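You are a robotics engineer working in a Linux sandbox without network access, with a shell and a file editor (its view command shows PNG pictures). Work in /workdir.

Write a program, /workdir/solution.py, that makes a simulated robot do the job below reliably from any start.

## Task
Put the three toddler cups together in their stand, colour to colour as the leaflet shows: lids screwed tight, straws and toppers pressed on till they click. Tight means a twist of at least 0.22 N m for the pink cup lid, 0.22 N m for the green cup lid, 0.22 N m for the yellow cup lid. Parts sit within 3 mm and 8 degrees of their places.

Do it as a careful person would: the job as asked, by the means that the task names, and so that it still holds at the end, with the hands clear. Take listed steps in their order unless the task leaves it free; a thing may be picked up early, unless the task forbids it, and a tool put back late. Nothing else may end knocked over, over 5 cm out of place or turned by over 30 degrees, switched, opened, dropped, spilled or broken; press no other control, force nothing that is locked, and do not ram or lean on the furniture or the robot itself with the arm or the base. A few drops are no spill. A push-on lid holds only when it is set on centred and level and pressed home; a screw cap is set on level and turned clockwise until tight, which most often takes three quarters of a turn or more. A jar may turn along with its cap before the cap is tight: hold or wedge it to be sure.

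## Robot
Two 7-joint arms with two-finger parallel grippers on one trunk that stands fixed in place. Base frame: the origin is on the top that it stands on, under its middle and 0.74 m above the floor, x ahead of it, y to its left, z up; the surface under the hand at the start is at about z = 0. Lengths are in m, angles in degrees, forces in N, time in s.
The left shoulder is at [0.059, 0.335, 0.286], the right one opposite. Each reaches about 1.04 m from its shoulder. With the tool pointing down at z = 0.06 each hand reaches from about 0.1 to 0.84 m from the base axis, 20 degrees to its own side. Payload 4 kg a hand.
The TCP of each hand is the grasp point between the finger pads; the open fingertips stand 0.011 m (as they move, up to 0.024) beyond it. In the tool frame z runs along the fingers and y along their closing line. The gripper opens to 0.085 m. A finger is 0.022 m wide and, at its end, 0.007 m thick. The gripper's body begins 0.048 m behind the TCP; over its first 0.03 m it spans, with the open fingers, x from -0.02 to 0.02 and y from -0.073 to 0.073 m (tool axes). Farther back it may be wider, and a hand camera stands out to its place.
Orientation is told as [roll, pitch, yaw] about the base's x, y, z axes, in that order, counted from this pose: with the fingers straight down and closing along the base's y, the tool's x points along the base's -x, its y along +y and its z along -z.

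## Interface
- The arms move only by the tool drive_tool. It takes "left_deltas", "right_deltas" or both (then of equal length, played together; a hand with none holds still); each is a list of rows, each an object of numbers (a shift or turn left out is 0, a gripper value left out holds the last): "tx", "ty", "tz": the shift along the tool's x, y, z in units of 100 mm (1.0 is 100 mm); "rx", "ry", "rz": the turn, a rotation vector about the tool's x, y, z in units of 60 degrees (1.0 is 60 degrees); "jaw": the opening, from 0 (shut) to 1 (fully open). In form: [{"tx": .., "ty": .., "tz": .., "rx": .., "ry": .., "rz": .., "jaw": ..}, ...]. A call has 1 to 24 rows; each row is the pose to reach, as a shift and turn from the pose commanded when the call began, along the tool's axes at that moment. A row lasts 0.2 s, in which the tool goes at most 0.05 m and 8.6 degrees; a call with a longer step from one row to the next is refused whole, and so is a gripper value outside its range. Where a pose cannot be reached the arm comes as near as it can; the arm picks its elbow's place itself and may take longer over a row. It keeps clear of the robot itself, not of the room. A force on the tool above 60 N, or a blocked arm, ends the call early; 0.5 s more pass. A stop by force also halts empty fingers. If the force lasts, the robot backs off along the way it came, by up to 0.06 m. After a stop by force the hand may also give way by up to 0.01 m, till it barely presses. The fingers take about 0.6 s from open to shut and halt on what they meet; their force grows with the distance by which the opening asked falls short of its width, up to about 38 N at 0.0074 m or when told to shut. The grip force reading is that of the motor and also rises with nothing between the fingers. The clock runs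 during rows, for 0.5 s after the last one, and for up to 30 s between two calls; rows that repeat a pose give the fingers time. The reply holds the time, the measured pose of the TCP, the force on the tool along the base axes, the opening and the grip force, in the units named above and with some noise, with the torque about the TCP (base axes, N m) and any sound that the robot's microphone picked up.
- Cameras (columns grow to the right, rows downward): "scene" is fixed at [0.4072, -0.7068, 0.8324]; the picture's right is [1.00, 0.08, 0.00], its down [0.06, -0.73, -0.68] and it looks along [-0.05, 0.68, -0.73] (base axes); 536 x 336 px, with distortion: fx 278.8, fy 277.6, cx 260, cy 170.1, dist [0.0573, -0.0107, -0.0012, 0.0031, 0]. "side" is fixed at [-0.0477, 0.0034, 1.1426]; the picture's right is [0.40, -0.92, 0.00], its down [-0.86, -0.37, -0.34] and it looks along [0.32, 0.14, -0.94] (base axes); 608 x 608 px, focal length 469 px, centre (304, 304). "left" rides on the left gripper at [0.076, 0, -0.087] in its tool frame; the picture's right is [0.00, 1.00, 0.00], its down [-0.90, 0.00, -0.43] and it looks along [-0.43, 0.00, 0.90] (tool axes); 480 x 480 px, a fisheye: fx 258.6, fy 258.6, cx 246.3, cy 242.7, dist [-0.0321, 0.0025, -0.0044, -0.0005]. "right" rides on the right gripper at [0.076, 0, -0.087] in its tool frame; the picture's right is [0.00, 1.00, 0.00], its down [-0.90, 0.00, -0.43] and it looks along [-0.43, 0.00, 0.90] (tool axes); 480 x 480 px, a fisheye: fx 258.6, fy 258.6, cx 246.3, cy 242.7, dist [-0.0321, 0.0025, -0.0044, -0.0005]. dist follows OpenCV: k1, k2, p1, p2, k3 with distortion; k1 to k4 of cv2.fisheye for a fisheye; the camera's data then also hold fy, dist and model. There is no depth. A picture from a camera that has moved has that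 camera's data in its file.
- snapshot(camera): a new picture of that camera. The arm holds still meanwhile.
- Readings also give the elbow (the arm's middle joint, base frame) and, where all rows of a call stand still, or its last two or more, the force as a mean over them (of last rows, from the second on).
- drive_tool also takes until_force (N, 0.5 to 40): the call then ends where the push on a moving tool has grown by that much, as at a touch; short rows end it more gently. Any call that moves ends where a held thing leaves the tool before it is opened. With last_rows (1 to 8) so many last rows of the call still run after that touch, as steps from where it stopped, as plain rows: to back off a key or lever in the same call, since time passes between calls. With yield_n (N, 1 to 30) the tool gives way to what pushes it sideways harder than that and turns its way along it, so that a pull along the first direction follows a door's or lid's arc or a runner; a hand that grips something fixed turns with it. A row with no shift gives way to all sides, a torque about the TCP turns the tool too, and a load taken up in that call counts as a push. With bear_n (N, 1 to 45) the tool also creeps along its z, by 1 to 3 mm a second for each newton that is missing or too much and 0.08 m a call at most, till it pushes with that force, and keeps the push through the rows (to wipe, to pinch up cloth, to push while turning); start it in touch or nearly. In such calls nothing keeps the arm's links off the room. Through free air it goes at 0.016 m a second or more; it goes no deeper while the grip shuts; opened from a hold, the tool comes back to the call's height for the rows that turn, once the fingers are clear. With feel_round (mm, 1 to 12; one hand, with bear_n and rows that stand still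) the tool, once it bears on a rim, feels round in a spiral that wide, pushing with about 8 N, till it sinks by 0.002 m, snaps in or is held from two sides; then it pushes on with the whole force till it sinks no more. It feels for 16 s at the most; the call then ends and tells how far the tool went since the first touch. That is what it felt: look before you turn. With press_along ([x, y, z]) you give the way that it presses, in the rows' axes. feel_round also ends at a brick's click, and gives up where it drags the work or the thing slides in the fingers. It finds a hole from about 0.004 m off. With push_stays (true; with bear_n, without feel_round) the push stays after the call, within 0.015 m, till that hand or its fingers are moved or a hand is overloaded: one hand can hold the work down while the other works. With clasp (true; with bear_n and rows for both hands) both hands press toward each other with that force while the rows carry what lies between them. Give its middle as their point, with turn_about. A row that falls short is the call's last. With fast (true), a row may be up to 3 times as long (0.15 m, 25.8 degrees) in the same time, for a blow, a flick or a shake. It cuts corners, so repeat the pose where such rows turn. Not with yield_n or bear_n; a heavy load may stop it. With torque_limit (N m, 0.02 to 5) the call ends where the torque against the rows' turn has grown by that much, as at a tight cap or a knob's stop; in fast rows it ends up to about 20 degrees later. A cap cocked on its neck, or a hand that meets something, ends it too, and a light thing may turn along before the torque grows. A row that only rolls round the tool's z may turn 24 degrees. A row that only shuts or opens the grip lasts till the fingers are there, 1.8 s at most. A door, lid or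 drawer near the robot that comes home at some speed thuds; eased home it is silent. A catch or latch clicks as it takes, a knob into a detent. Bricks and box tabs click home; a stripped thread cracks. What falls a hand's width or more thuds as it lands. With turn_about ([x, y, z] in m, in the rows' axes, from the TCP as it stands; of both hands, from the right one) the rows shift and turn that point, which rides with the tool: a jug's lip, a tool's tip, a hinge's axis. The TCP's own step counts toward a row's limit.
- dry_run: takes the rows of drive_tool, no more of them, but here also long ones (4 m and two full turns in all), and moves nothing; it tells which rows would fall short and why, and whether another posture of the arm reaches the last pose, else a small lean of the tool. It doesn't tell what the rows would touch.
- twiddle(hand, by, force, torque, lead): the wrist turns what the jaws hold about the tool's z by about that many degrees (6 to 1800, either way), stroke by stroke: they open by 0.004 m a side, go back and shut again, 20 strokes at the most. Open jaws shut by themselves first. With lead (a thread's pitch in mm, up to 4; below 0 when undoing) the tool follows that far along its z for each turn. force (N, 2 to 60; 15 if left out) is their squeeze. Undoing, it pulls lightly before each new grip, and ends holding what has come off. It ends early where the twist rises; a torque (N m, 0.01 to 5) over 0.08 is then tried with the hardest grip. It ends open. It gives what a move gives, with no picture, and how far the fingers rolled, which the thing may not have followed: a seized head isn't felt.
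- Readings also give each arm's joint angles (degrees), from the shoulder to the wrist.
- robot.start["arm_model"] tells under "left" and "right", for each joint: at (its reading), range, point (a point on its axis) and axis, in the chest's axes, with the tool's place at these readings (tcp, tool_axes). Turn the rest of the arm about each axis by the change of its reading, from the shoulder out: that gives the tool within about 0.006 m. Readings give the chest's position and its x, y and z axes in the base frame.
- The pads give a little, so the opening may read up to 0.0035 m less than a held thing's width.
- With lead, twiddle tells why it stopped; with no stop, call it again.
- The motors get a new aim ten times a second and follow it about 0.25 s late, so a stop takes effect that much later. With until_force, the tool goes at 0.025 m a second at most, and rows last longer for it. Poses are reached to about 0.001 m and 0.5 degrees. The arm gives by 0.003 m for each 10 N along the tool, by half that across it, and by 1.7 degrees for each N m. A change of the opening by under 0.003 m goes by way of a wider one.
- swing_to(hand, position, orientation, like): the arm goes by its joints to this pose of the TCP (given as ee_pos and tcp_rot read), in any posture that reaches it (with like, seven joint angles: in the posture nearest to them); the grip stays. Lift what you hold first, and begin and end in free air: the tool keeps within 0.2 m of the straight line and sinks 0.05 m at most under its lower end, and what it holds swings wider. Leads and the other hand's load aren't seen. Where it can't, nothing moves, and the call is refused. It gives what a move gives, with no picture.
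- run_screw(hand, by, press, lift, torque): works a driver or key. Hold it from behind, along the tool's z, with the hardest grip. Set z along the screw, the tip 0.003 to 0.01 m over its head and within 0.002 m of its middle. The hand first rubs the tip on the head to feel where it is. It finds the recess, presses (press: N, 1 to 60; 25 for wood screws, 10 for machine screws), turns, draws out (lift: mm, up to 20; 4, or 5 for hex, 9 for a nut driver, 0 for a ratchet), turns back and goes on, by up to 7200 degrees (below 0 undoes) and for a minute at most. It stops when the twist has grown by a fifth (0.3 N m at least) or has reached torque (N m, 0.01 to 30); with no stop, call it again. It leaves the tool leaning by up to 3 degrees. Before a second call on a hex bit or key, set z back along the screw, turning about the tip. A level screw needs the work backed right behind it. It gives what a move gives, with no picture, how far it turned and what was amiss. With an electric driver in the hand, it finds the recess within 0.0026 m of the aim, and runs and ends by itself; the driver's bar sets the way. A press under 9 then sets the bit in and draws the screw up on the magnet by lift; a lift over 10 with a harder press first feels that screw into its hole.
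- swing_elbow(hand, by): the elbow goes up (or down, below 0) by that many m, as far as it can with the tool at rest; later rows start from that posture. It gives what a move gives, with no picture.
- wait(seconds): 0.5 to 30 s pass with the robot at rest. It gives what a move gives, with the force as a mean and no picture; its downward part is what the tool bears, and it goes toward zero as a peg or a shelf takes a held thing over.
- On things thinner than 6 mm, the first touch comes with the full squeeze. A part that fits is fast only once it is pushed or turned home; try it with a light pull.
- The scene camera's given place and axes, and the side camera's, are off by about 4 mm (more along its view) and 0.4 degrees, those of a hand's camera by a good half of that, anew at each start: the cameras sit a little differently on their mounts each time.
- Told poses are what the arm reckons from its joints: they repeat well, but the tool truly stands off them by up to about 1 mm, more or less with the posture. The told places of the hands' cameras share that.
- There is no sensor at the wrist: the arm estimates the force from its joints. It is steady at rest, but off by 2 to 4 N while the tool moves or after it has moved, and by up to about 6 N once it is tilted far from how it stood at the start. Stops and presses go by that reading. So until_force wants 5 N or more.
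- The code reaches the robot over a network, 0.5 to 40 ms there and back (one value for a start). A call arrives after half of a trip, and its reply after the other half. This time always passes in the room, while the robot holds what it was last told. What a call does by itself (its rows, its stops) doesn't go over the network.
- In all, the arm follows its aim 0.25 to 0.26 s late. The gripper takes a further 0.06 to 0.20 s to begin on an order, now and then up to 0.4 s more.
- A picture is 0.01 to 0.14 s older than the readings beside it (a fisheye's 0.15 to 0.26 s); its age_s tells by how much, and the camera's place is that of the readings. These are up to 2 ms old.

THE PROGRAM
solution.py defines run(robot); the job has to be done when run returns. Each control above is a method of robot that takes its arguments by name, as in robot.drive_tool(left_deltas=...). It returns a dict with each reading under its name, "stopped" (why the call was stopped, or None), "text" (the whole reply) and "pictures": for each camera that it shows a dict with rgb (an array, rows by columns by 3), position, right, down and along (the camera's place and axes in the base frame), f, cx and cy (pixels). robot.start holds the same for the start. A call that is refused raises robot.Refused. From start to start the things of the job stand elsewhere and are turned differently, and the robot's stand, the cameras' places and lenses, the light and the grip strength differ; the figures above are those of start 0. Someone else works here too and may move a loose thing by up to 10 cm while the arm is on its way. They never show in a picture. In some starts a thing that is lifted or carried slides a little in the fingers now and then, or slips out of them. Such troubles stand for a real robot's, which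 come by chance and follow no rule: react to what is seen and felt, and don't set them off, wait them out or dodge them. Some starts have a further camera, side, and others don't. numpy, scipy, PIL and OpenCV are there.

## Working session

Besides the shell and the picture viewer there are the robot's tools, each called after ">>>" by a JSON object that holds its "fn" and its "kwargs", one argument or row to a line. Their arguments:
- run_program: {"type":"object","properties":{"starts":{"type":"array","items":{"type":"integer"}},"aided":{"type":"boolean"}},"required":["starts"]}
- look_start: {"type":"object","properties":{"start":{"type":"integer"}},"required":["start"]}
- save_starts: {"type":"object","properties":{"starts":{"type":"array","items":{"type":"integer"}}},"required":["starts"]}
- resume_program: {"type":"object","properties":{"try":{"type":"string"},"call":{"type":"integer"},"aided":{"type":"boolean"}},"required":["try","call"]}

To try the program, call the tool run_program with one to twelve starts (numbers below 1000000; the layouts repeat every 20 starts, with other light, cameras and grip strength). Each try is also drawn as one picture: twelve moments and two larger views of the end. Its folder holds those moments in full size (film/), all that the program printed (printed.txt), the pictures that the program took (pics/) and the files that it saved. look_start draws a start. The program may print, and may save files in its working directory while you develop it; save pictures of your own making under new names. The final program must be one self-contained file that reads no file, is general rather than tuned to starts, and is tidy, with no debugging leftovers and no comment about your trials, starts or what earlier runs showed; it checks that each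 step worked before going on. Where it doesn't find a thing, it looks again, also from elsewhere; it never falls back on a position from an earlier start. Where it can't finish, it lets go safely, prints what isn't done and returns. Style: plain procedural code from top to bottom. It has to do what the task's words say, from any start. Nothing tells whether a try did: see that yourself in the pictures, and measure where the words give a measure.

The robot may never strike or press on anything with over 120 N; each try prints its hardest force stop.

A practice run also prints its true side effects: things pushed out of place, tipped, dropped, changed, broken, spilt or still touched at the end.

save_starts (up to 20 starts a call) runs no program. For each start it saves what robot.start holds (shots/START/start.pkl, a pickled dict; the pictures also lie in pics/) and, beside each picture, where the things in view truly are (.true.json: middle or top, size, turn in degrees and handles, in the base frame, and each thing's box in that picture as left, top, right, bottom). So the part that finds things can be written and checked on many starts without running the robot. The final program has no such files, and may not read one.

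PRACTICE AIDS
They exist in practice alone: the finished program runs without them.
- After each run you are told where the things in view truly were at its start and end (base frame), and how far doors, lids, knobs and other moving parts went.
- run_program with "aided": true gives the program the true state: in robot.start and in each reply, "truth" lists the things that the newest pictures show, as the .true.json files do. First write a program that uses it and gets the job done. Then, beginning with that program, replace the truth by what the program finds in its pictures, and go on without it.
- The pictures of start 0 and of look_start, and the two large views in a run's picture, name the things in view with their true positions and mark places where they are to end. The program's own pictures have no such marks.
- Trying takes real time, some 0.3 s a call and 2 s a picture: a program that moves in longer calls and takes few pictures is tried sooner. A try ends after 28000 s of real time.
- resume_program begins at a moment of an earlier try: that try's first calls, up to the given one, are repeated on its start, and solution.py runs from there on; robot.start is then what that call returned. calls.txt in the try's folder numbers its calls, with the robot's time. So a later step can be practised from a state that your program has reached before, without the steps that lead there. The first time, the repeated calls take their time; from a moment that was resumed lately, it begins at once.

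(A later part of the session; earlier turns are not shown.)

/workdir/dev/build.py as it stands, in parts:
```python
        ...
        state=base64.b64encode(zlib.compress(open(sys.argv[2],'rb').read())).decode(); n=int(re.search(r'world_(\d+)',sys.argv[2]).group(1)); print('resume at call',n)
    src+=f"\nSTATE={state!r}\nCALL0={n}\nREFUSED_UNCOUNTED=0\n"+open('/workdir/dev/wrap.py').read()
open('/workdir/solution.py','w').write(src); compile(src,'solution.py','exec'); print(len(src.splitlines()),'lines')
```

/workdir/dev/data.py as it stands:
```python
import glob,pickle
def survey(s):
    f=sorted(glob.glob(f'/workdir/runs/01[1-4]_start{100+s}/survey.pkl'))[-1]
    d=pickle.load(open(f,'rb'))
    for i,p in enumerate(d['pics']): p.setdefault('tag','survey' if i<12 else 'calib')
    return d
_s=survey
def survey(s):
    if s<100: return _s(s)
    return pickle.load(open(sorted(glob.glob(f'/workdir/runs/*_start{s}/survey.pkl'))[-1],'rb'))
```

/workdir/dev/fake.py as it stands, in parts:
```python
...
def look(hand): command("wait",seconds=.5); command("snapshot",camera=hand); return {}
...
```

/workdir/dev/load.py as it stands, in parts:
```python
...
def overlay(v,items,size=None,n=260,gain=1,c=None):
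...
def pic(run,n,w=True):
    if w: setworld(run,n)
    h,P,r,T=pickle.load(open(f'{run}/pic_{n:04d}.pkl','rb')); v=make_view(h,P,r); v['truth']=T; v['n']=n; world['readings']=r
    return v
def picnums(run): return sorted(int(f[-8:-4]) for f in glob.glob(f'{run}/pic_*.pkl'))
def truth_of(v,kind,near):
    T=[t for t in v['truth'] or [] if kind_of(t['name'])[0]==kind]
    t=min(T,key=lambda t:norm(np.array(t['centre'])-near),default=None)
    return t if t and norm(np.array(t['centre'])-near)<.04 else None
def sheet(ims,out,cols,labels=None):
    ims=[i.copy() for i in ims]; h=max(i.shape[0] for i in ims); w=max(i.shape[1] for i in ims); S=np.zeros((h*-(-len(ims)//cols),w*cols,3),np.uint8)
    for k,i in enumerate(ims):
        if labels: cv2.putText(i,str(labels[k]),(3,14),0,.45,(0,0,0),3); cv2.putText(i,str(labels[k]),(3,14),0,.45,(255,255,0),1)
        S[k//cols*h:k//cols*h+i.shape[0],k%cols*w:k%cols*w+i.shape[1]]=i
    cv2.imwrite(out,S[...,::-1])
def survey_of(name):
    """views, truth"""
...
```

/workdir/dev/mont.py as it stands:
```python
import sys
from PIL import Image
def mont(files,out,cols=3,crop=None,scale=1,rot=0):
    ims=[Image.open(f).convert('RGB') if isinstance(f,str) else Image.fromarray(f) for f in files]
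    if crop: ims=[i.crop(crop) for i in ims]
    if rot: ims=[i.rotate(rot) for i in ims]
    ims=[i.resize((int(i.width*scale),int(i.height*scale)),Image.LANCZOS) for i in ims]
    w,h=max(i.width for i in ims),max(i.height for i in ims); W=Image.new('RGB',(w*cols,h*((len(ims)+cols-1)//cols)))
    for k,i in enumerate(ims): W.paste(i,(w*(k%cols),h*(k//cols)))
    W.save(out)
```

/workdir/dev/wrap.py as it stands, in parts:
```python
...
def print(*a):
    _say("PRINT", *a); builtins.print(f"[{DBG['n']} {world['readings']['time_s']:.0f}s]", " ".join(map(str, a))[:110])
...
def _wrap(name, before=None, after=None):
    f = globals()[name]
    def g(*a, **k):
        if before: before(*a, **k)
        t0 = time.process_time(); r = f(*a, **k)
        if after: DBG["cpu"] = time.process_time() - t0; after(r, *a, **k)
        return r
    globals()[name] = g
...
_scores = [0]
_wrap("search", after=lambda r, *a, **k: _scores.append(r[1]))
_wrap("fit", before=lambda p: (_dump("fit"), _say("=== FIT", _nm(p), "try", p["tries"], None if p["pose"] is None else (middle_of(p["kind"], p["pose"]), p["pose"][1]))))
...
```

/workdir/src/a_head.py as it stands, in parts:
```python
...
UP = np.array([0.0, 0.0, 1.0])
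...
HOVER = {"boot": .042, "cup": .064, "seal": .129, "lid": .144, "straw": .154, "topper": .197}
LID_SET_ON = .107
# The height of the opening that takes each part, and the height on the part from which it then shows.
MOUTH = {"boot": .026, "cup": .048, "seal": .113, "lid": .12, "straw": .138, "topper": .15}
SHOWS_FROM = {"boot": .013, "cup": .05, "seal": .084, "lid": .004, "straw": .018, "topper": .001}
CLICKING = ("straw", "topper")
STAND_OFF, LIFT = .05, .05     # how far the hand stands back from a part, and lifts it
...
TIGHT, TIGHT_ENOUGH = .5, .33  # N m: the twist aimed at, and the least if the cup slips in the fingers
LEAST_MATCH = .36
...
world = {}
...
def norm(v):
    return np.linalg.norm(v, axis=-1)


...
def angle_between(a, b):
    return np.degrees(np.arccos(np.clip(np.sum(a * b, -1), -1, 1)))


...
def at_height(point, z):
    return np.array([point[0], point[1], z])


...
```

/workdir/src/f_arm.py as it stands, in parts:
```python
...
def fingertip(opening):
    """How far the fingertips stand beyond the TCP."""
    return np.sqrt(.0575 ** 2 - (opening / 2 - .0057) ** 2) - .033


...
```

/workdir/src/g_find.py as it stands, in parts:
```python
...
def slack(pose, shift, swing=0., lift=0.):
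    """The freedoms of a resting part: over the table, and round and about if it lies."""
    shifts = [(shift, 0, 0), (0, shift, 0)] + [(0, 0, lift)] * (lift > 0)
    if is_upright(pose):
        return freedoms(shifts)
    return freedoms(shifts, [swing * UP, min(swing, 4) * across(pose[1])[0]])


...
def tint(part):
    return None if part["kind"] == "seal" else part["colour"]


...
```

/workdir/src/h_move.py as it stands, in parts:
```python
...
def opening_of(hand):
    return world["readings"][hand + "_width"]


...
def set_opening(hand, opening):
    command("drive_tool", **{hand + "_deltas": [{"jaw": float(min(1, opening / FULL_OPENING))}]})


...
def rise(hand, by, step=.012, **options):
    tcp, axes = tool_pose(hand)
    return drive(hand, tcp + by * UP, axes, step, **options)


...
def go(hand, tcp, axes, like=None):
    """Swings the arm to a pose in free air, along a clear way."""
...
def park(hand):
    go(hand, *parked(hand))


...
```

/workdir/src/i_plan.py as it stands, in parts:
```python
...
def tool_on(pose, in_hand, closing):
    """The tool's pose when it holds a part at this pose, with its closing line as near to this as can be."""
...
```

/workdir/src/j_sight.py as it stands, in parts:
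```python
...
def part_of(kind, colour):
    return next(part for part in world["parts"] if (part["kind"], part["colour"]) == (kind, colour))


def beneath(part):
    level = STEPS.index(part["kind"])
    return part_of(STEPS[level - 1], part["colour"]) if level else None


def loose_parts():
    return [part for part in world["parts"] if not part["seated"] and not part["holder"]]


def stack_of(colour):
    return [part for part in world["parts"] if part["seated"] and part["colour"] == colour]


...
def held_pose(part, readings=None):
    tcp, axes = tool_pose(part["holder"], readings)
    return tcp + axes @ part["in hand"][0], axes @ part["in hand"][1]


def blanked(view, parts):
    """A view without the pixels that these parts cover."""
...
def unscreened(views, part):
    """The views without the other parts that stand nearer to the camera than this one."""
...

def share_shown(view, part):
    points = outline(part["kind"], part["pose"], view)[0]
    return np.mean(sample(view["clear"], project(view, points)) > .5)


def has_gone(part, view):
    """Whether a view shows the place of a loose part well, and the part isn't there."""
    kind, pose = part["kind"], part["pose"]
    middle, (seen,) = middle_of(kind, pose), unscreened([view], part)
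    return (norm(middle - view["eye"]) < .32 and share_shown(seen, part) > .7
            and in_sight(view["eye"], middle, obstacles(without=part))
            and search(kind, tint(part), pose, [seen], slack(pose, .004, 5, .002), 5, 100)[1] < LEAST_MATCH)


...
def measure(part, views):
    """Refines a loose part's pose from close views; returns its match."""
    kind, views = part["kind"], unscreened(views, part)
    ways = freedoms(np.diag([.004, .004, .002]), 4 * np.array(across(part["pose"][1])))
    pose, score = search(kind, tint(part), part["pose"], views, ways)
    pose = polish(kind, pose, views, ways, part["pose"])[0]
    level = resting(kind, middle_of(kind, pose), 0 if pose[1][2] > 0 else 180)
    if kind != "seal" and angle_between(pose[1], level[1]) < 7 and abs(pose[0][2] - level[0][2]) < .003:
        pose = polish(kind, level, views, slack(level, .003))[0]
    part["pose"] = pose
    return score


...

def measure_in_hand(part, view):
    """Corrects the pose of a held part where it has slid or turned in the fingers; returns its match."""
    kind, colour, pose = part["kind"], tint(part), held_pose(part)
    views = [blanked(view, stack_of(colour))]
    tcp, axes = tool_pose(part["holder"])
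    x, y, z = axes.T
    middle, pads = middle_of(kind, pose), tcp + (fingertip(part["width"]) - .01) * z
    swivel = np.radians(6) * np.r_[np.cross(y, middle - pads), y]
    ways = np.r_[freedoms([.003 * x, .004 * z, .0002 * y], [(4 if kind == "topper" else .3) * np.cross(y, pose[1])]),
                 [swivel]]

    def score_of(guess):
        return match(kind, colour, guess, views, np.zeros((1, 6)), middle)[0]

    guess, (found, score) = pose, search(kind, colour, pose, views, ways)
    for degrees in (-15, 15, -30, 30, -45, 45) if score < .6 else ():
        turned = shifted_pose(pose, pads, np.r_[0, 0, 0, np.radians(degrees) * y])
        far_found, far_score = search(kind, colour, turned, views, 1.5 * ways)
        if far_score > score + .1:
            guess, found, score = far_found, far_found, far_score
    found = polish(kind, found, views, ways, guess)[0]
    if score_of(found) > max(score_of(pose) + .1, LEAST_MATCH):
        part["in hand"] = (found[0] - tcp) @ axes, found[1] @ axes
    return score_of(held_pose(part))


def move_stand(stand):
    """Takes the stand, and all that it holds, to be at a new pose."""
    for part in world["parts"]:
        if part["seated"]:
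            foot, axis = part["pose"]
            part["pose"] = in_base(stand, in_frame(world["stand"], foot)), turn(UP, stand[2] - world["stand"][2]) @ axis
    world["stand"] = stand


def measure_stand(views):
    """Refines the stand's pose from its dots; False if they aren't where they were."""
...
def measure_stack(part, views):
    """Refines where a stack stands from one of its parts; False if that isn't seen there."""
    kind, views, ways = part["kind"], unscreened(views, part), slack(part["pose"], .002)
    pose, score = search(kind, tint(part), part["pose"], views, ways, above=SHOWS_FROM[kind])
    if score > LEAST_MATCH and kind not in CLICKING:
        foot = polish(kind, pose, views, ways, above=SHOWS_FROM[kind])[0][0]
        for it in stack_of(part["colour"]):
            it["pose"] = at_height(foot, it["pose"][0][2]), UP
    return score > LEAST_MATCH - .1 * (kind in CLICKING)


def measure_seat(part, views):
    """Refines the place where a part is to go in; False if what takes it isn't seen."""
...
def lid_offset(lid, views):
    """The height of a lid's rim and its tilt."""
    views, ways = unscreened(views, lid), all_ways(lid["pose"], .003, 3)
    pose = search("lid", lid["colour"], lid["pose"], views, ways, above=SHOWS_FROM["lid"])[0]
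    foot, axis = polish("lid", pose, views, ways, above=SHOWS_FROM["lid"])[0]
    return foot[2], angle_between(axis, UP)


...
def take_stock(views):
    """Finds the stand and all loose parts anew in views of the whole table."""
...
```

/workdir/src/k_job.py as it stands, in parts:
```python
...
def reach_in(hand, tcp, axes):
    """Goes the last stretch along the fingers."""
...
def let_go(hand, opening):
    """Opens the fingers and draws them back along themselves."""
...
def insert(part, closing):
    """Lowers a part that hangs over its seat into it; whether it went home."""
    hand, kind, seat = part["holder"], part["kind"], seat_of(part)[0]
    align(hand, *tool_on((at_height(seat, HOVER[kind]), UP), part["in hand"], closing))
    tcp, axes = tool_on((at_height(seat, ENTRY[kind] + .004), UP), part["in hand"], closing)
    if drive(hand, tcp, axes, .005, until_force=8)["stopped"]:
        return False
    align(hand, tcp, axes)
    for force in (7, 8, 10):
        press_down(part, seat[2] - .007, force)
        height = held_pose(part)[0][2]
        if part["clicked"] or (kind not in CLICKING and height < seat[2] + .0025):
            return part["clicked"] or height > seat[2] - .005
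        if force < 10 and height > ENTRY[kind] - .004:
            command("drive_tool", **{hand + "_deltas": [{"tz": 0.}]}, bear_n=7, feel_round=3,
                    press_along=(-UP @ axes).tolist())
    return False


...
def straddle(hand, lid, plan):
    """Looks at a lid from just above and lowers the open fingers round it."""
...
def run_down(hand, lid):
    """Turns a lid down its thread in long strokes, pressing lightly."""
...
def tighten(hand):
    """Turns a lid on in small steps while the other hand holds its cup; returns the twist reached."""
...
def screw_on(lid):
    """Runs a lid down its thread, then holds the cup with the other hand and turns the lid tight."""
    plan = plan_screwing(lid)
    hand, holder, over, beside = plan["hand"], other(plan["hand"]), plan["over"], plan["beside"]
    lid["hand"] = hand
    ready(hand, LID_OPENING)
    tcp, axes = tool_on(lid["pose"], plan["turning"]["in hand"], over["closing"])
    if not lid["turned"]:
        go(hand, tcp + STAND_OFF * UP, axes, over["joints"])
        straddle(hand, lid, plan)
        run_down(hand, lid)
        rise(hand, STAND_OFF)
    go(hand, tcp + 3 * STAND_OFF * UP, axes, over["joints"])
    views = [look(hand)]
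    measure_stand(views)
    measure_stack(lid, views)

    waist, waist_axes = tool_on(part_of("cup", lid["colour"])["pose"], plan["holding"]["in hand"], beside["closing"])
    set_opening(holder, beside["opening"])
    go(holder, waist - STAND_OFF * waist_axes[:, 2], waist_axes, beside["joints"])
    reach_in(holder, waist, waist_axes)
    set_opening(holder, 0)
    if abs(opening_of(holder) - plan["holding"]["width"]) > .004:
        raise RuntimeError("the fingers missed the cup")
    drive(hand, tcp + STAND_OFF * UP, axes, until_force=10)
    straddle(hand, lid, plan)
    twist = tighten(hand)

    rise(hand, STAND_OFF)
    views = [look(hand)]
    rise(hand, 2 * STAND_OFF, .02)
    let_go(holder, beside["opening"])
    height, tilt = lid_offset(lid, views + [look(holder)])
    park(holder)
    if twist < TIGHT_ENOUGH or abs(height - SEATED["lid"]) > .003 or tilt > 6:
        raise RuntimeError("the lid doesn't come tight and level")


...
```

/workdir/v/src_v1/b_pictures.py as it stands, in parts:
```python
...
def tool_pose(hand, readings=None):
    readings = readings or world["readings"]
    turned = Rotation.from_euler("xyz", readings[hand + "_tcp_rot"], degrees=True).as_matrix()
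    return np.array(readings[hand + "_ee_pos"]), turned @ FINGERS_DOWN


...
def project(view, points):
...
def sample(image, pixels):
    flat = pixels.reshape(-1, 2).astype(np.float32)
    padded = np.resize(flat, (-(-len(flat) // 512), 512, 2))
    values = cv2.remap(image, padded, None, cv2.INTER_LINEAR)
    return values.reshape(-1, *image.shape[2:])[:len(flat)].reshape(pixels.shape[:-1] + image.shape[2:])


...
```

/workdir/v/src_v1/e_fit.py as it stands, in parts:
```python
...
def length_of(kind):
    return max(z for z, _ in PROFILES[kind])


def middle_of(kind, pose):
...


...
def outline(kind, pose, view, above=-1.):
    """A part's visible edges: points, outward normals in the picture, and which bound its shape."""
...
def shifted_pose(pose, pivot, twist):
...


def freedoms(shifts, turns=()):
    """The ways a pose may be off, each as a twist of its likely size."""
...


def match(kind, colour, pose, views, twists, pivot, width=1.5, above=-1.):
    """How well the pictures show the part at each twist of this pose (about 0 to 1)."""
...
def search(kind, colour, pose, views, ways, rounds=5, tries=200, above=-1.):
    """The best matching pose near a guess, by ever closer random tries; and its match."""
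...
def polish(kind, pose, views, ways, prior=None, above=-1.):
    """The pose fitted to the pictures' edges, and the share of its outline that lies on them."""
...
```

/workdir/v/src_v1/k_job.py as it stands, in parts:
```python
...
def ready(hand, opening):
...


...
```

```bash
cd /workdir && cat > dev/sub.py <<'EOF'
def sub(f,a,b):
    s=open(f).read(); assert s.count(a)==1,(f,a[:80],s.count(a)); open(f,'w').write(s.replace(a,b))
def cut(f,a,b,new):
    s=open(f).read(); assert s.count(a)==1,(f,a,s.count(a)); i=s.index(a); j=s.index(b,i+1) if b else len(s); open(f,'w').write(s[:i]+new+s[j:])
EOF
python3 - <<'EOF'
exec(open('dev/sub.py').read())
cut('src/j_sight.py','def measure_in_hand','def move_stand','''def measure_in_hand(part, view):
    """Corrects the pose of a held part where it has clearly slid or turned in the fingers; returns its match."""
    kind, colour, pose = part["kind"], tint(part), held_pose(part)
    views = [blanked(view, stack_of(colour))]
    if share_shown(kind, pose, views[0]) < .8 * share_shown(kind, pose, view):
        views, colour = [view], None
    tcp, axes = tool_pose(part["holder"])
    x, y, z = axes.T
    middle, pads = middle_of(kind, pose), tcp + (fingertip(part["width"]) - .01) * z
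    swivel = np.radians(6) * np.r_[np.cross(y, middle - pads), y]
    ways = np.r_[freedoms([.003 * x, .004 * z, .0002 * y], [(4 if kind == "topper" else .3) * np.cross(y, pose[1])]),
                 [swivel]]
    steady = search(kind, colour, pose, views, freedoms(.0005 * axes.T, [.5 * y]), 3, 100)[1]
    guess, (found, score) = pose, search(kind, colour, pose, views, ways)
    for degrees in (-15, 15, -30, 30, -45, 45) if score < .6 else ():
        turned = shifted_pose(pose, pads, np.r_[0, 0, 0, np.radians(degrees) * y])
        far_found, far_score = search(kind, colour, turned, views, 1.5 * ways)
        if far_score > score + .1:
            guess, found, score = far_found, far_found, far_score
    if score < max(steady + .12, 1.6 * steady * (kind == "straw"), LEAST_MATCH):
        return steady
    foot, axis = polish(kind, found, views, ways, guess)[0]
    part["in hand"] = (foot - tcp) @ axes, axis @ axes
    return score


''')
cut('src/j_sight.py','def share_shown','def has_gone','''def share_shown(kind, pose, view):
    return np.mean(sample(view["clear"], project(view, outline(kind, pose, view)[0])) > .5)


''')
sub('src/j_sight.py','share_shown(seen, part)','share_shown(kind, pose, seen)')
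sub('src/a_head.py','''LID_SET_ON = .107
''','''LID_SET_ON = .107
HOME_WITHIN = {"boot": .005, "cup": .006, "seal": .0025, "lid": .004}
''')
sub('src/k_job.py','height < seat[2] + .0025)','height < seat[2] + HOME_WITHIN[kind])')
cut('src/k_job.py','    if not lid["turned"]:\n        go(hand, tcp + STAND_OFF','    if twist < TIGHT_ENOUGH or','''    go(hand, tcp + STAND_OFF * UP, axes, over["joints"])
    if not lid["turned"]:
        straddle(hand, lid, plan)
        run_down(hand, lid)
        rise(hand, STAND_OFF)
    views = [look(hand)]
    measure_stand(views)
    measure_stack(lid, views)

    ready(holder, beside["opening"])
    waist, waist_axes = tool_on(part_of("cup", lid["colour"])["pose"], plan["holding"]["in hand"], beside["closing"])
    go(holder, waist - STAND_OFF * waist_axes[:, 2], waist_axes, beside["joints"])
    reach_in(holder, waist, waist_axes)
    set_opening(holder, 0)
    if abs(opening_of(holder) - plan["holding"]["width"]) > .004:
        raise RuntimeError("the fingers missed the cup")
    go(hand, tcp + STAND_OFF * UP, axes, over["joints"])
    straddle(hand, lid, plan)
    twist = tighten(hand)

    rise(hand, STAND_OFF)
    views = [look(hand)]
    park(hand)
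    let_go(holder, beside["opening"])
    height, tilt = lid_offset(lid, views + [look(holder)])
''')
EOF
export OMP_NUM_THREADS=1 OPENBLAS_NUM_THREADS=1; (timeout 500 python3 dev/fake.py 5 12 > v/o1.txt 2>&1 &) ; python3 dev/x7.py cup,straw,lid,topper,seal runs/016_start{0,2,4,7} | cut -c1-150; cat v/o1.txt; grep -h "route.*None" v/fake{5,12}/log.txt
```

```text
start0 202 pcup | ih 0.88 CHG [-0.6  0.2 -0.1] seat True [-0.8  1.5 -1.2] 0s | ih 0.87 [-0.9  0.3  0.4] seat True [-0.6  1.4 -1.2] 0s
start0 244 gcup | ih 0.71 CHG [ 0.1  2.5 -1.8] seat True [ 0.2  0.3 -1.2] 0s | ih 0.82 [ 0.2  2.6 -1.7] seat True [ 0.2  0.1 -1.2] 0s
start0 285 ycup | ih 0.81 CHG [ 0.4  0.2 -1.1] seat True [ 3.2  0.2 -1.2] 0s | ih 0.88 [ 0.4  0.4 -0.7] seat True [ 0.4 -0.3 -1.2] 0s
start0 325 pseal | ih 0.67 [ 0.8  2.3 -0.7] seat True [ 1.3  1.5 -1. ] 0s | ih 0.67 [ 0.8  2.  -0.7] seat True [ 1.3  1.5 -1. ] 0s
start0 368 gseal | ih 0.81 CHG [0.7 1.8 0.5] seat True [-0.   1.1 -1. ] 0s | ih 0.63 [ 0.5  1.9 -0.5] seat True [-0.   1.2 -1. ] 0s
start0 408 yseal | ih 0.67 [ 2.4  3.  -0.7] seat True [ 0.7  0.9 -1. ] 0s | ih 0.67 [ 2.2  2.7 -0.7] seat True [ 0.8  1.  -1. ] 0s
start0 446 plid | ih 0.94 [-0.2 -0.1 -0.3] seat True [ 0.2  0.2 -0.7] 0s | ih 0.83 [ 0.2 -0.2 -1. ] seat True [ 0.2  0.2 -0.7] 0s
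start0 555 glid | ih 0.86 [-0.6  0.3 -0.9] seat True [-1.  -0.2 -0.7] 0s | ih 0.81 [-0.8  0.9 -0.8] seat True [-1.  -0.2 -0.7] 0s
start0 643 ylid | ih 0.90 nt seat True [-0.3  0.6 -0.8] 0s | ih 0.83 nt seat True [-0.4  0.6 -0.8] 0s
start0 997 pstraw | ih 0.43 [-0.9  0.1  0.2] seat True [-0.  1. -1.] 0s | ih 0.34 [-0.5  0.5 -0.1] seat True [-0.  1. -1.] 0s
start0 1037 ystraw | ih 0.34 nt seat True nt 0s | ih 0.57 CHG nt seat True nt 0s
start0 1073 ystraw | ih 0.29 nt seat True nt 0s | ih 0.60 CHG nt seat True nt 0s
start0 1256 ptopper | ih 0.83 [-0.9  0.6 -7.9] seat True [-0.3  0.2 -0.2] 0s | ih 0.81 [-0.3  0.6 -8.9] seat True [-0.3  0.2 -0.2] 0s
start0 1289 ptopper | ih 0.86 [-0.5  0.5 -8.6] seat True [-0.5  0.1 -0.2] 0s | ih 0.87 [-0.8  0.3 -8.6] seat True [-0.5  0.1 -0.2] 0s
start2 202 pcup | ih 0.94 [ 1.7 -0.  -0.8] seat True [-0.3  0.1 -1.2] 0s | ih 0.88 [ 1.3  0.2 -0.3] seat True [-0.2  0.1 -1.2] 0s
start2 307 gcup | ih 0.76 [ 2.3  0.  -0.8] seat True [ 0.6  0.7 -1.2] 0s | ih 0.85 [ 2.3 -0.7 -0.5] seat True [ 0.6  0.6 -1.2] 0s
start2 349 ycup | ih 0.68 [ 3.   0.1 -0.7] seat True [-0.5  0.6 -1.2] 0s | ih 0.84 CHG [-0.2  0.3 -0.5] seat True [-0.4  0.5 -1.2] 0s
start2 392 pcup | ih 0.86 [0.2 1.3 0. ] seat True [ 0.2 -0.  -1.2] 0s | ih 0.89 [ 0.4  0.9 -0.6] seat True [ 0.2  0.1 -1.2] 0s
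start2 531 pseal | ih 0.74 [ 0.  -0.1 -1.3] seat True [-0.9  0.2 -1. ] 0s | ih 0.68 [-0.1  0.1 -1.3] seat True [-0.7  0.5 -1. ] 0s
start2 571 plid | ih 0.89 [ 0.4 -0.  -0.6] seat True [ 0.7 -0.2 -0.8] 0s | ih 0.83 [-0.3 -0.5 -0.7] seat True [ 0.7 -0.2 -0.8] 0s
start2 680 pstraw | ih 0.33 [-0.2 -0.3 -0. ] seat True [-0.3  0.3 -1. ] 0s | ih 0.31 [ 0.1 -0.5  0.1] seat True [-0.3  0.4 -1. ] 0s
start2 716 pstraw | ih 0.29 [ 0.8  0.3 -0.3] seat True [-0.3  0.7 -1. ] 0s | ih 0.27 [0.1 0.2 0.8] seat True [-0.3  0.6 -1. ] 0s
start4 197 pcup | ih 0.86 [-1.1  1.4 -0.6] seat False [-1.6 -0.4 -1.2] 0s
start4 225 gcup | ih 0.78 [ 1.7  1.9 -0.7] seat True [-0.5  0.1 -1.2] 0s | ih 0.86 [ 1.3  1.6 -0.6] seat True [-0.5  0.2 -1.2] 0s
start4 264 ycup | ih 0.73 CHG [-1.  -0.8 -1.3] seat True [-0.   0.2 -1.2] 0s | ih 0.82 [-1.  -0.6 -1.4] seat True [-0.   0.3 -1.2] 0s
start4 358 pcup | ih 0.93 [ 0.6  0.6 -0.6] seat True [-0.1  0.1 -1.2] 0s | ih 0.86 [ 0.1  1.1 -0.8] seat True [-0.1  0.3 -1.2] 0s
start4 460 ycup | ih 0.68 [ 0.2  1.4 -1. ] seat True [ 0.1  0.1 -1.2] 0s | ih 0.89 [0.4 1.6 0. ] seat True [ 0.7  2.8 -1.2] 0s
start4 544 pseal | ih 0.72 [-0.2  2.  -1.8] seat True [-0.8  0.6 -1. ] 0s | ih 0.70 [ 0.2  2.  -2. ] seat True [-0.8  0.7 -1. ] 0s
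start4 585 gseal | ih 0.59 [ 0.6  2.4 -0.3] seat True [-0.9  1.9 -1. ] 0s | ih 0.62 [-0.3  2.4 -0.9] seat True [-0.8  1.8 -1. ] 0s
start4 629 yseal | ih 0.70 [-1.9  0.8 -1.1] seat True [-1.6  0.5 -1. ] 0s | ih 0.79 [-1.   1.4 -1.9] seat True [-1.5  0.4 -1. ] 0s
start4 663 plid | ih 0.90 [-0.2  0.4  0.2] seat True [ 0.5  0.  -0.8] 0s | ih 0.82 [ 0.7  0.4 -0. ] seat True [ 0.5  0.1 -0.8] 0s
start4 773 glid | ih 0.85 [ 0.7  0.1 -0.5] seat True [ 0.1  0.5 -0.8] 0s | ih 0.82 [-0.  -0.6 -0.2] seat True [ 0.1  0.5 -0.8] 0s
start4 861 ylid | ih 0.84 nt seat True [ 1.2  0.7 -0.8] 0s | ih 0.80 nt seat True [ 1.2  0.7 -0.8] 0s
start4 1207 pstraw | ih 0.52 [-0.4  0.7  0.2] seat True [-0.3  0.3 -1. ] 0s | ih 0.43 [-0.3  0.4 -0.1] seat True [-0.3  0.4 -1. ] 0s
start4 1236 ystraw | ih 0.36 nt seat True nt 0s | ih 0.57 CHG nt seat True nt 0s
start4 1271 ystraw | ih 0.62 CHG nt seat True nt 0s | ih 0.72 CHG nt seat True nt 0s
start4 1418 ptopper | ih 0.64 [ 0.3  0.1 -9.3] seat True [ 0.1 -0.2 -0.2] 0s | ih 0.65 [-0.2  0.3 -9.2] seat True [ 0.1 -0.2 -0.2] 0s
start4 1454 ytopper | ih 0.83 nt seat True nt 0s | ih 0.85 nt seat True nt 0s
start4 1491 ptopper | ih 0.65 [ 0.6  0.1 -9.3] seat True [ 0.8 -0.2 -0.2] 0s | ih 0.71 [ 0.1  0.2 -9. ] seat True [ 0.7 -0.2 -0.2] 0s
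start4 1528 ytopper | ih 0.88 nt seat True nt 0s | ih 0.90 nt seat True nt 0s
start7 199 pcup | ih 0.91 CHG [ 0.4  0.1 -0.6] seat True [ 0.2  0.5 -1.2] 0s | ih 0.93 [ 0.   0.2 -1.1] seat True [ 0.2  0.4 -1.2] 0s
start7 303 gcup | ih 0.78 CHG [-0.2  1.1 -1.8] seat True [ 0.4  0.6 -1.2] 0s | ih 0.71 [-0.3  0.4 -1.9] seat True [ 0.4  0.5 -1.2] 0s
start7 344 ycup | ih 0.76 CHG [-0.7  0.8 -0.5] seat True [ 0.5  0.2 -1.2] 0s | ih 0.87 [-0.3  0.7 -1.5] seat True [ 0.6  0.2 -1.2] 0s
start7 386 pcup | ih 0.84 [ 0.7  1.  -0.7] seat True [-0.3 -0.1 -1.2] 0s | ih 0.90 [ 0.4  0.6 -1.1] seat True [-0.2 -0.1 -1.2] 0s
start7 426 pseal | ih 0.61 [-1.2  1.8 -1. ] seat True [-0.   0.3 -1. ] 0s | ih 0.60 [-1.3  1.4 -0.8] seat True [-0.1  0.7 -1. ] 0s
start7 467 gseal | ih 0.64 [-0.7 -1.6 -1. ] seat True [ 0.2 -0.9 -1. ] 0s | ih 0.63 [-0.7 -1.  -1.4] seat True [ 0.2 -0.9 -1. ] 0s
start7 506 yseal | ih 0.68 [-0.3 -1.3 -0.7] seat True [ 0.3 -0.7 -1. ] 0s | ih 0.63 [ 0.  -1.5 -0.6] seat True [ 0.5 -0.8 -1. ] 0s
start7 547 plid | ih 0.81 [-0.1  0.2 -0.7] seat True [ 0.1 -0.3 -0.8] 0s | ih 0.83 [ 0.1  0.7 -0.2] seat True [ 0.1 -0.3 -0.8] 0s
start7 651 glid | ih 0.87 [-0.4  0.7  0. ] seat True [-0.4 -0.5 -0.8] 0s | ih 0.83 [ 0.1 -0.1 -0.1] seat True [-0.4 -0.5 -0.8] 0s
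start7 739 ylid | ih 0.86 nt seat True [-0.8 -2.3 -1.7] 0s | ih 0.86 nt seat True [-0.8 -2.2 -1.7] 0s
start7 1087 pstraw | ih 0.61 CHG [  2.7  -1.9 -13.1] seat True [ 0.6 -0.3 -1. ] 0s | ih 0.61 CHG [ 10.4  -9.8 -21. ] seat True [ 0.6 -0.2 -1. ] 0s
start7 1124 ystraw | ih 0.27 nt seat True nt 0s | ih 0.32 nt seat True nt 0s
start7 1164 pstraw | ih 0.28 [ 0.2 -0.6  0. ] seat True [ 0. -1. -1.] 0s | ih 0.27 [-0.3  0.1 -0.6] seat True [ 0.1 -0.9 -1. ] 0s
start7 1200 ystraw | ih 0.33 nt seat True nt 0s | ih 0.60 CHG nt seat True nt 0s
--- layout 5grep: v/fake12/log.txt: No such file or directory
```

```bash
cd /workdir && cat > dev/x10.py <<'EOF'
exec(open('dev/load.py').read())
ims=[];lab=[]
for a in sys.argv[1:]:
    s,n=a.split(':'); run=f'runs/016_start{s}' if s.isdigit() else s; n=int(n); N=picnums(run)
    world.clear(); world.update(pickle.load(open(f'{run}/world_{n:04d}_put.pkl','rb'))); part=next(p for p in world['parts'] if p['holder']); b=beneath(part); kind=b['kind']; V=[]
    for k in [k for k in N if n<k][:2]:
        v=pic(run,k,False); V.append(v); t=truth_of(v,kind,middle_of(kind,b['pose'])); tp=(at_height(t['centre'],b['pose'][0][2]),UP) if t else b['pose']
        U=unscreened(V,b); sc=lambda p: match(kind,tint(b),p,U,np.zeros((1,6)),p[0],above=SHOWS_FROM[kind])[0]
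        p0=b['pose']; ss=search(kind, tint(b), b["pose"], U, slack(b["pose"], .002), above=SHOWS_FROM[kind])
        measure_seat(part,V); p=b['pose']; u=dict(U[-1]); u['rgb']=u['rgb']*(.5+.5*u['clear'][...,None]); c=tp[0]+UP*(length_of(kind)-.01)
        print(a,k,'prior',((p0[0]-tp[0])*1000).round(1),'search',((ss[0][0]-tp[0])*1000).round(1),'final',((p[0]-tp[0])*1000).round(1))
        ims+=[overlay(u,[(kind,tp,SHOWS_FROM[kind])],n=300,size=.09,c=c), overlay(u,[(kind,p,SHOWS_FROM[kind])],n=300,size=.09,c=c)]; lab+=[f"{a} {k} true {sc(tp):.2f}",f"fit {sc(p):.2f}"]
sheet(ims,'v/a.png',4,lab)
EOF
python3 dev/x10.py 4:460 0:285 7:739
```

```text
4:460 464 prior [-0.5  1.1  0. ] search [ 0.7 -0.7  0. ] final [0.1 0.1 0. ]
4:460 467 prior [0.1 0.1 0. ] search [0.7 2.2 0. ] final [0.7 2.8 0. ]
0:285 289 prior [ 2.5 -3.3  0. ] search [ 2.6 -0.1  0. ] final [3.2 0.2 0. ]
0:285 292 prior [3.2 0.2 0. ] search [ 2.4 -0.3  0. ] final [ 3.  -1.2  0. ]
7:739 742 prior [-0.2 -1.3  0. ] search [-0.9 -3.1  0. ] final [-0.8 -2.3  0. ]
7:739 746 prior [-0.8 -2.3  0. ] search [-1. -3.  0.] final [-0.8 -2.2  0. ]
```

View /workdir/v/a.png

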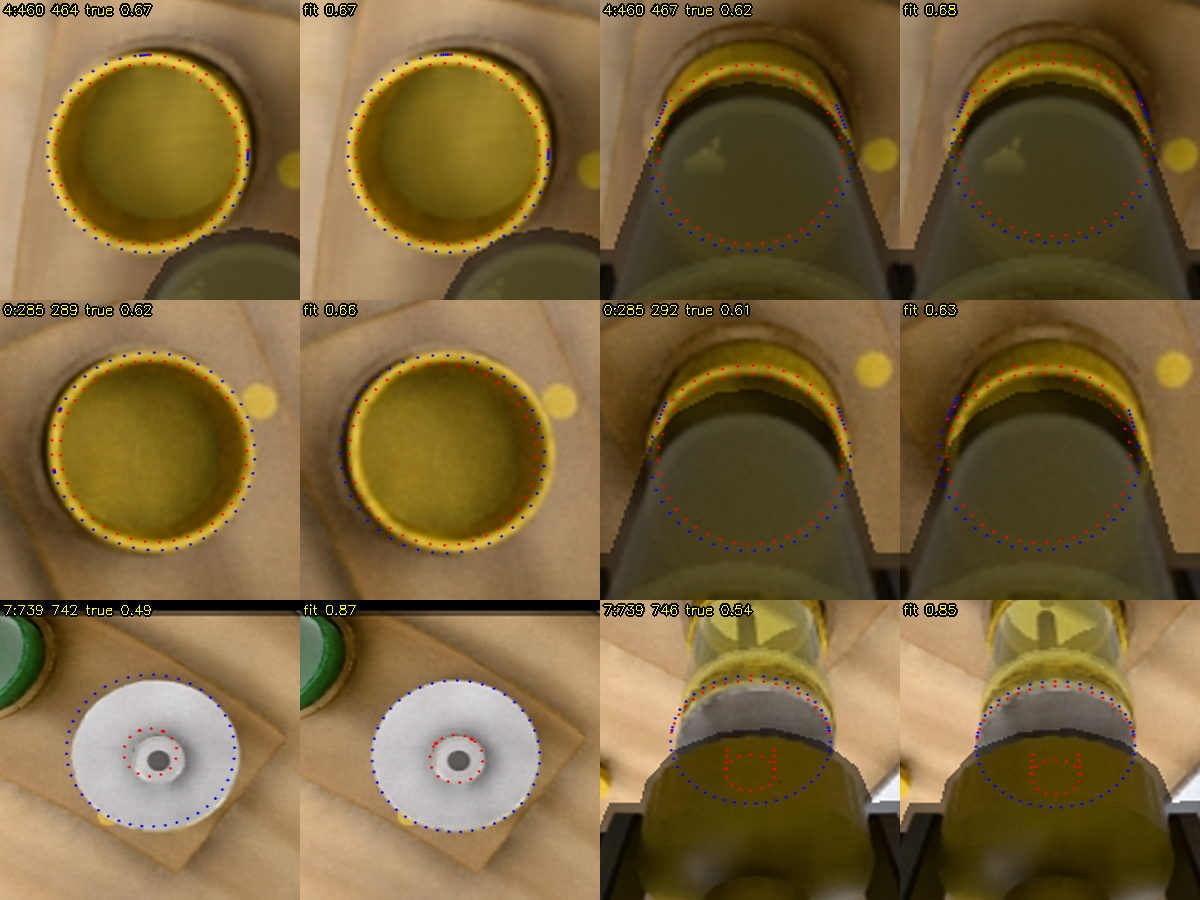

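```bash
cd /workdir && cat > dev/x11.py <<'EOF'
exec(open('dev/load.py').read())
import collections
R=collections.defaultdict(list); rg=np.random.default_rng(0)
for run in sys.argv[1:]:
  N=picnums(run)
  for f in sorted(glob.glob(run+'/world_*_put.pkl')):
    n=int(re.search(r'world_(\d+)',f).group(1)); world.clear(); world.update(pickle.load(open(f,'rb')))
    part=next(p for p in world['parts'] if p['holder']); b=beneath(part)
    if not b or b['kind'] in CLICKING or part['tries']>2: continue
    kind=b['kind']; V=[]
    for k in [k for k in N if n<k][:2]:
        v=pic(run,k,False); V.append(v); t=truth_of(v,kind,middle_of(kind,b['pose']))
        if not t or t['tilt']>1 or opening_of(part['holder'])>part['width']+.005: continue
        tp=(at_height(t['centre'],b['pose'][0][2]),UP); U=unscreened(V,b); ab=SHOWS_FROM[kind]
        for rep in range(3):
            p0=(tp[0]+np.r_[rg.normal(0,.0018,2),0],UP); ways=slack(p0,.002)
            a=search(kind,tint(b),p0,U,ways,above=ab)[0]; A=polish(kind,a,U,ways,above=ab)[0]
            e=search(kind,None,a,U,ways,above=ab)[0]; B=polish(kind,e,U,ways,above=ab)[0]
            for nm,p in (('colour',A),('then edges',B),('edges nopolish',e)): R[kind,b['colour'],nm].append(norm((p[0]-tp[0])[:2])*1000)
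for k in sorted(R): print(k,len(R[k]),np.percentile(R[k],[50,90,100]).round(1))
EOF
python3 dev/x11.py runs/016_start{0,2,4,7}; cat v/o1.txt; grep -h "route.*None" v/fake{5,12}/log.txt
```

```text
('boot', 'green', 'colour') 24 [0.6 0.9 0.9]
('boot', 'green', 'edges nopolish') 24 [0.8 1.1 1.1]
('boot', 'green', 'then edges') 24 [0.6 0.9 0.9]
('boot', 'pink', 'colour') 39 [0.3 1.6 5.7]
('boot', 'pink', 'edges nopolish') 39 [0.4 1.6 5.7]
('boot', 'pink', 'then edges') 39 [0.3 1.6 5.7]
('boot', 'yellow', 'colour') 30 [0.6 3.  3.2]
('boot', 'yellow', 'edges nopolish') 30 [0.6 0.8 1. ]
('boot', 'yellow', 'then edges') 30 [0.5 0.7 0.8]
('cup', 'green', 'colour') 18 [1.2 2.1 2.1]
('cup', 'green', 'edges nopolish') 18 [1.4 2.  2. ]
('cup', 'green', 'then edges') 18 [1.1 2.1 2.1]
('cup', 'pink', 'colour') 24 [1. 2. 2.]
('cup', 'pink', 'edges nopolish') 24 [1.1 1.8 1.9]
('cup', 'pink', 'then edges') 24 [1. 2. 2.]
('cup', 'yellow', 'colour') 18 [1.2 1.6 1.7]
('cup', 'yellow', 'edges nopolish') 18 [1.1 1.6 1.7]
('cup', 'yellow', 'then edges') 18 [1.2 1.6 1.7]
('lid', 'pink', 'colour') 36 [0.7 1.  1. ]
('lid', 'pink', 'edges nopolish') 36 [0.7 1.1 1.2]
('lid', 'pink', 'then edges') 36 [0.7 1.  1. ]
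('seal', 'green', 'colour') 18 [0.6 1.  1. ]
('seal', 'green', 'edges nopolish') 18 [1.  1.9 2. ]
('seal', 'green', 'then edges') 18 [0.6 1.  1. ]
('seal', 'pink', 'colour') 24 [0.4 0.8 0.8]
('seal', 'pink', 'edges nopolish') 24 [0.5 0.7 0.7]
('seal', 'pink', 'then edges') 24 [0.4 0.8 0.8]
('seal', 'yellow', 'colour') 12 [1.  1.4 1.4]
('seal', 'yellow', 'edges nopolish') 12 [0.9 1.1 1.1]
('seal', 'yellow', 'then edges') 12 [1.  1.4 1.4]
--- layout 5
[729 1010s] All three cups are together.
    sim 1010s swing 409s calls 729 cpu 99s
--- layout 12
```

```bash
cd /workdir && python3 - <<'EOF'
exec(open('dev/sub.py').read())
s=open('src/e_fit.py').read().rstrip('\n')+'''


def close_fit(kind, colour, pose, views, ways, above=-1.):
    """The exact pose near a good guess, and its match."""
    found, score = search(kind, colour, pose, views, ways, above=above)
    if kind == "boot":   # its colour spills onto the wood around it
        found = search(kind, None, found, views, ways / 2 + freedoms(np.zeros((len(ways), 3))), above=above)[0]
    return polish(kind, found, views, ways, pose, above)[0], score
'''
s=s.replace("ways / 2 + freedoms(np.zeros((len(ways), 3)))","ways")
open('src/e_fit.py','w').write(s)
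sub('src/j_sight.py','''    pose, score = search(kind, tint(part), part["pose"], views, ways)
    pose = polish(kind, pose, views, ways, part["pose"])[0]
''','''    pose, score = close_fit(kind, tint(part), part["pose"], views, ways)
''')
sub('src/j_sight.py','''    pose, score = search(kind, tint(part), part["pose"], views, ways, above=SHOWS_FROM[kind])
    if score > LEAST_MATCH and kind not in CLICKING:
        foot = polish(kind, pose, views, ways, above=SHOWS_FROM[kind])[0][0]
''','''    (foot, _), score = close_fit(kind, tint(part), part["pose"], views, ways, SHOWS_FROM[kind])
    if score > LEAST_MATCH and kind not in CLICKING:
''')
sub('src/j_sight.py','''    pose = search("lid", lid["colour"], lid["pose"], views, ways, above=SHOWS_FROM["lid"])[0]
    foot, axis = polish("lid", pose, views, ways, above=SHOWS_FROM["lid"])[0]
''','''    foot, axis = close_fit("lid", lid["colour"], lid["pose"], views, ways, SHOWS_FROM["lid"])[0]
''')
sub('src/j_sight.py','''    guess, (found, score) = pose, search(kind, colour, pose, views, ways)
''','''    if kind == "straw":   # too little of it shows between the fingers to tell more
        return steady
    guess, (found, score) = pose, search(kind, colour, pose, views, ways)
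''')
sub('src/j_sight.py','max(steady + .12, 1.6 * steady * (kind == "straw"), LEAST_MATCH)','max(steady + .12, LEAST_MATCH)')
sub('dev/wrap.py','_wrap("search", after','_wrap("close_fit", after')
EOF
export OMP_NUM_THREADS=1 OPENBLAS_NUM_THREADS=1; python3 dev/x7.py boot,cup,straw,topper runs/016_start4 | cut -c1-150
cat > dev/x12.py <<'EOF'
exec(open('dev/load.py').read())
# take_stock on recorded surveys, with v2 keys
for name in sys.argv[1:]:
    V,T=survey_of(int(name) if name.isdigit() else name); world['doubted']=[]
    for p in world['parts']: p.update({'tries':0})
    t0=time.time(); take_stock(V); print(name,f'{time.time()-t0:.0f}s',' '.join(f"{p['colour'][0]}{p['kind']}:" + ("MISSING" if p["pose"] is None else f"{p.get('score', 0):.2f}t{angle_between(p['pose'][1], UP):.0f}") for p in loose_parts()))
EOF
python3 dev/x12.py 6 runs/016_start2; cat v/o1.txt; python3 dev/build.py debug
```

```text
start4 80 pboot | ih 0.95 [-0.4  0.2 -0.9] seat True  0s | ih 0.92 [-0.   0.6 -0.3] seat True  0s
start4 117 gboot | ih 0.97 [-0.1  0.5  0.1] seat True  0s | ih 0.95 [ 0.1  0.2 -0.4] seat True  0s
start4 158 yboot | ih 0.97 [-0.5  0.4 -0.5] seat True  0s | ih 0.96 [-0.5  0.3 -0.5] seat True  0s
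start4 197 pcup | ih 0.86 [-1.1  1.4 -0.6] seat False [-1.6 -0.4 -1.2] 0s
start4 225 gcup | ih 0.75 [ 1.7  1.9 -0.7] seat True [-0.5  0.1 -1.2] 0s | ih 0.84 [ 1.3  1.6 -0.6] seat True [-0.5  0.1 -1.2] 0s
start4 264 ycup | ih 0.74 CHG [-1.  -0.8 -1.3] seat True [-0.   0.2 -1.2] 0s | ih 0.82 [-1.  -0.6 -1.4] seat True [-0.   0.3 -1.2] 0s
start4 358 pcup | ih 0.93 [ 0.6  0.6 -0.6] seat True [-0.1  0.1 -1.2] 0s | ih 0.87 [ 0.1  1.1 -0.8] seat True [-0.1  0.2 -1.2] 0s
start4 460 ycup | ih 0.68 [ 0.2  1.4 -1. ] seat True [ 0.1  0.1 -1.2] 0s | ih 0.90 [0.4 1.6 0. ] seat True [ 0.2  0.2 -1.2] 0s
start4 1207 pstraw | ih 0.51 [-0.4  0.7  0.2] seat True [-0.3  0.3 -1. ] 0s | ih 0.43 [-0.3  0.4 -0.1] seat True [-0.3  0.4 -1. ] 0s
start4 1236 ystraw | ih 0.36 nt seat True nt 0s | ih 0.35 nt seat True nt 0s
start4 1271 ystraw | ih 0.33 nt seat True nt 0s | ih 0.31 nt seat True nt 0s
start4 1418 ptopper | ih 0.64 [ 0.3  0.1 -9.3] seat True [ 0.1 -0.2 -0.2] 0s | ih 0.80 CHG [ -1.   -0.3 -10. ] seat True [ 0.1 -0.2 -0.2] 0s
start4 1454 ytopper | ih 0.81 nt seat True nt 0s | ih 0.84 nt seat True nt 0s
start4 1491 ptopper | ih 0.65 [ 0.6  0.1 -9.3] seat True [ 0.8 -0.2 -0.2] 0s | ih 0.71 [ 0.1  0.2 -9. ] seat True [ 0.8 -0.2 -0.2] 0s
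start4 1528 ytopper | ih 0.88 nt seat True nt 0s | ih 0.90 nt seat True nt 0s
6 26s pboot:0.82t0 gboot:0.87t0 yboot:0.90t0 pcup:0.87t0 gcup:0.78t0 ycup:0.89t0 pseal:0.59t79 gseal:0.48t81 yseal:0.40t80 plid:0.80t0 glid:0.88t0 ylid:0.90t0 pstraw:0.65t0 gstraw:0.64t3 ystraw:0.69t0 ptopper:0.73t0 gtopper:0.88t0 ytopper:0.73t0
runs/016_start2 25s pboot:0.85t0 gboot:0.89t0 yboot:0.95t0 pcup:0.91t0 gcup:0.87t0 ycup:0.83t0 pseal:0.59t75 gseal:0.49t78 yseal:0.48t76 plid:0.87t0 glid:0.88t0 ylid:0.74t0 pstraw:0.82t0 gstraw:0.77t0 ystraw:0.85t0 ptopper:0.81t0 gtopper:0.83t0 ytopper:0.79t0
--- layout 5
[729 1010s] All three cups are together.
    sim 1010s swing 409s calls 729 cpu 99s
--- layout 12
[685 966s] All three cups are together.
    sim 966s swing 389s calls 685 cpu 91s
2139 lines
```

```bash
cd /workdir; (nohup sh -c 'for i in $(seq 1 100); do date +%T; ps -eo pcpu,args --sort=-pcpu | head -4 | cut -c1-100; sleep 60; done' > v/top.txt 2>&1 &)
```

```text
(no output)
```

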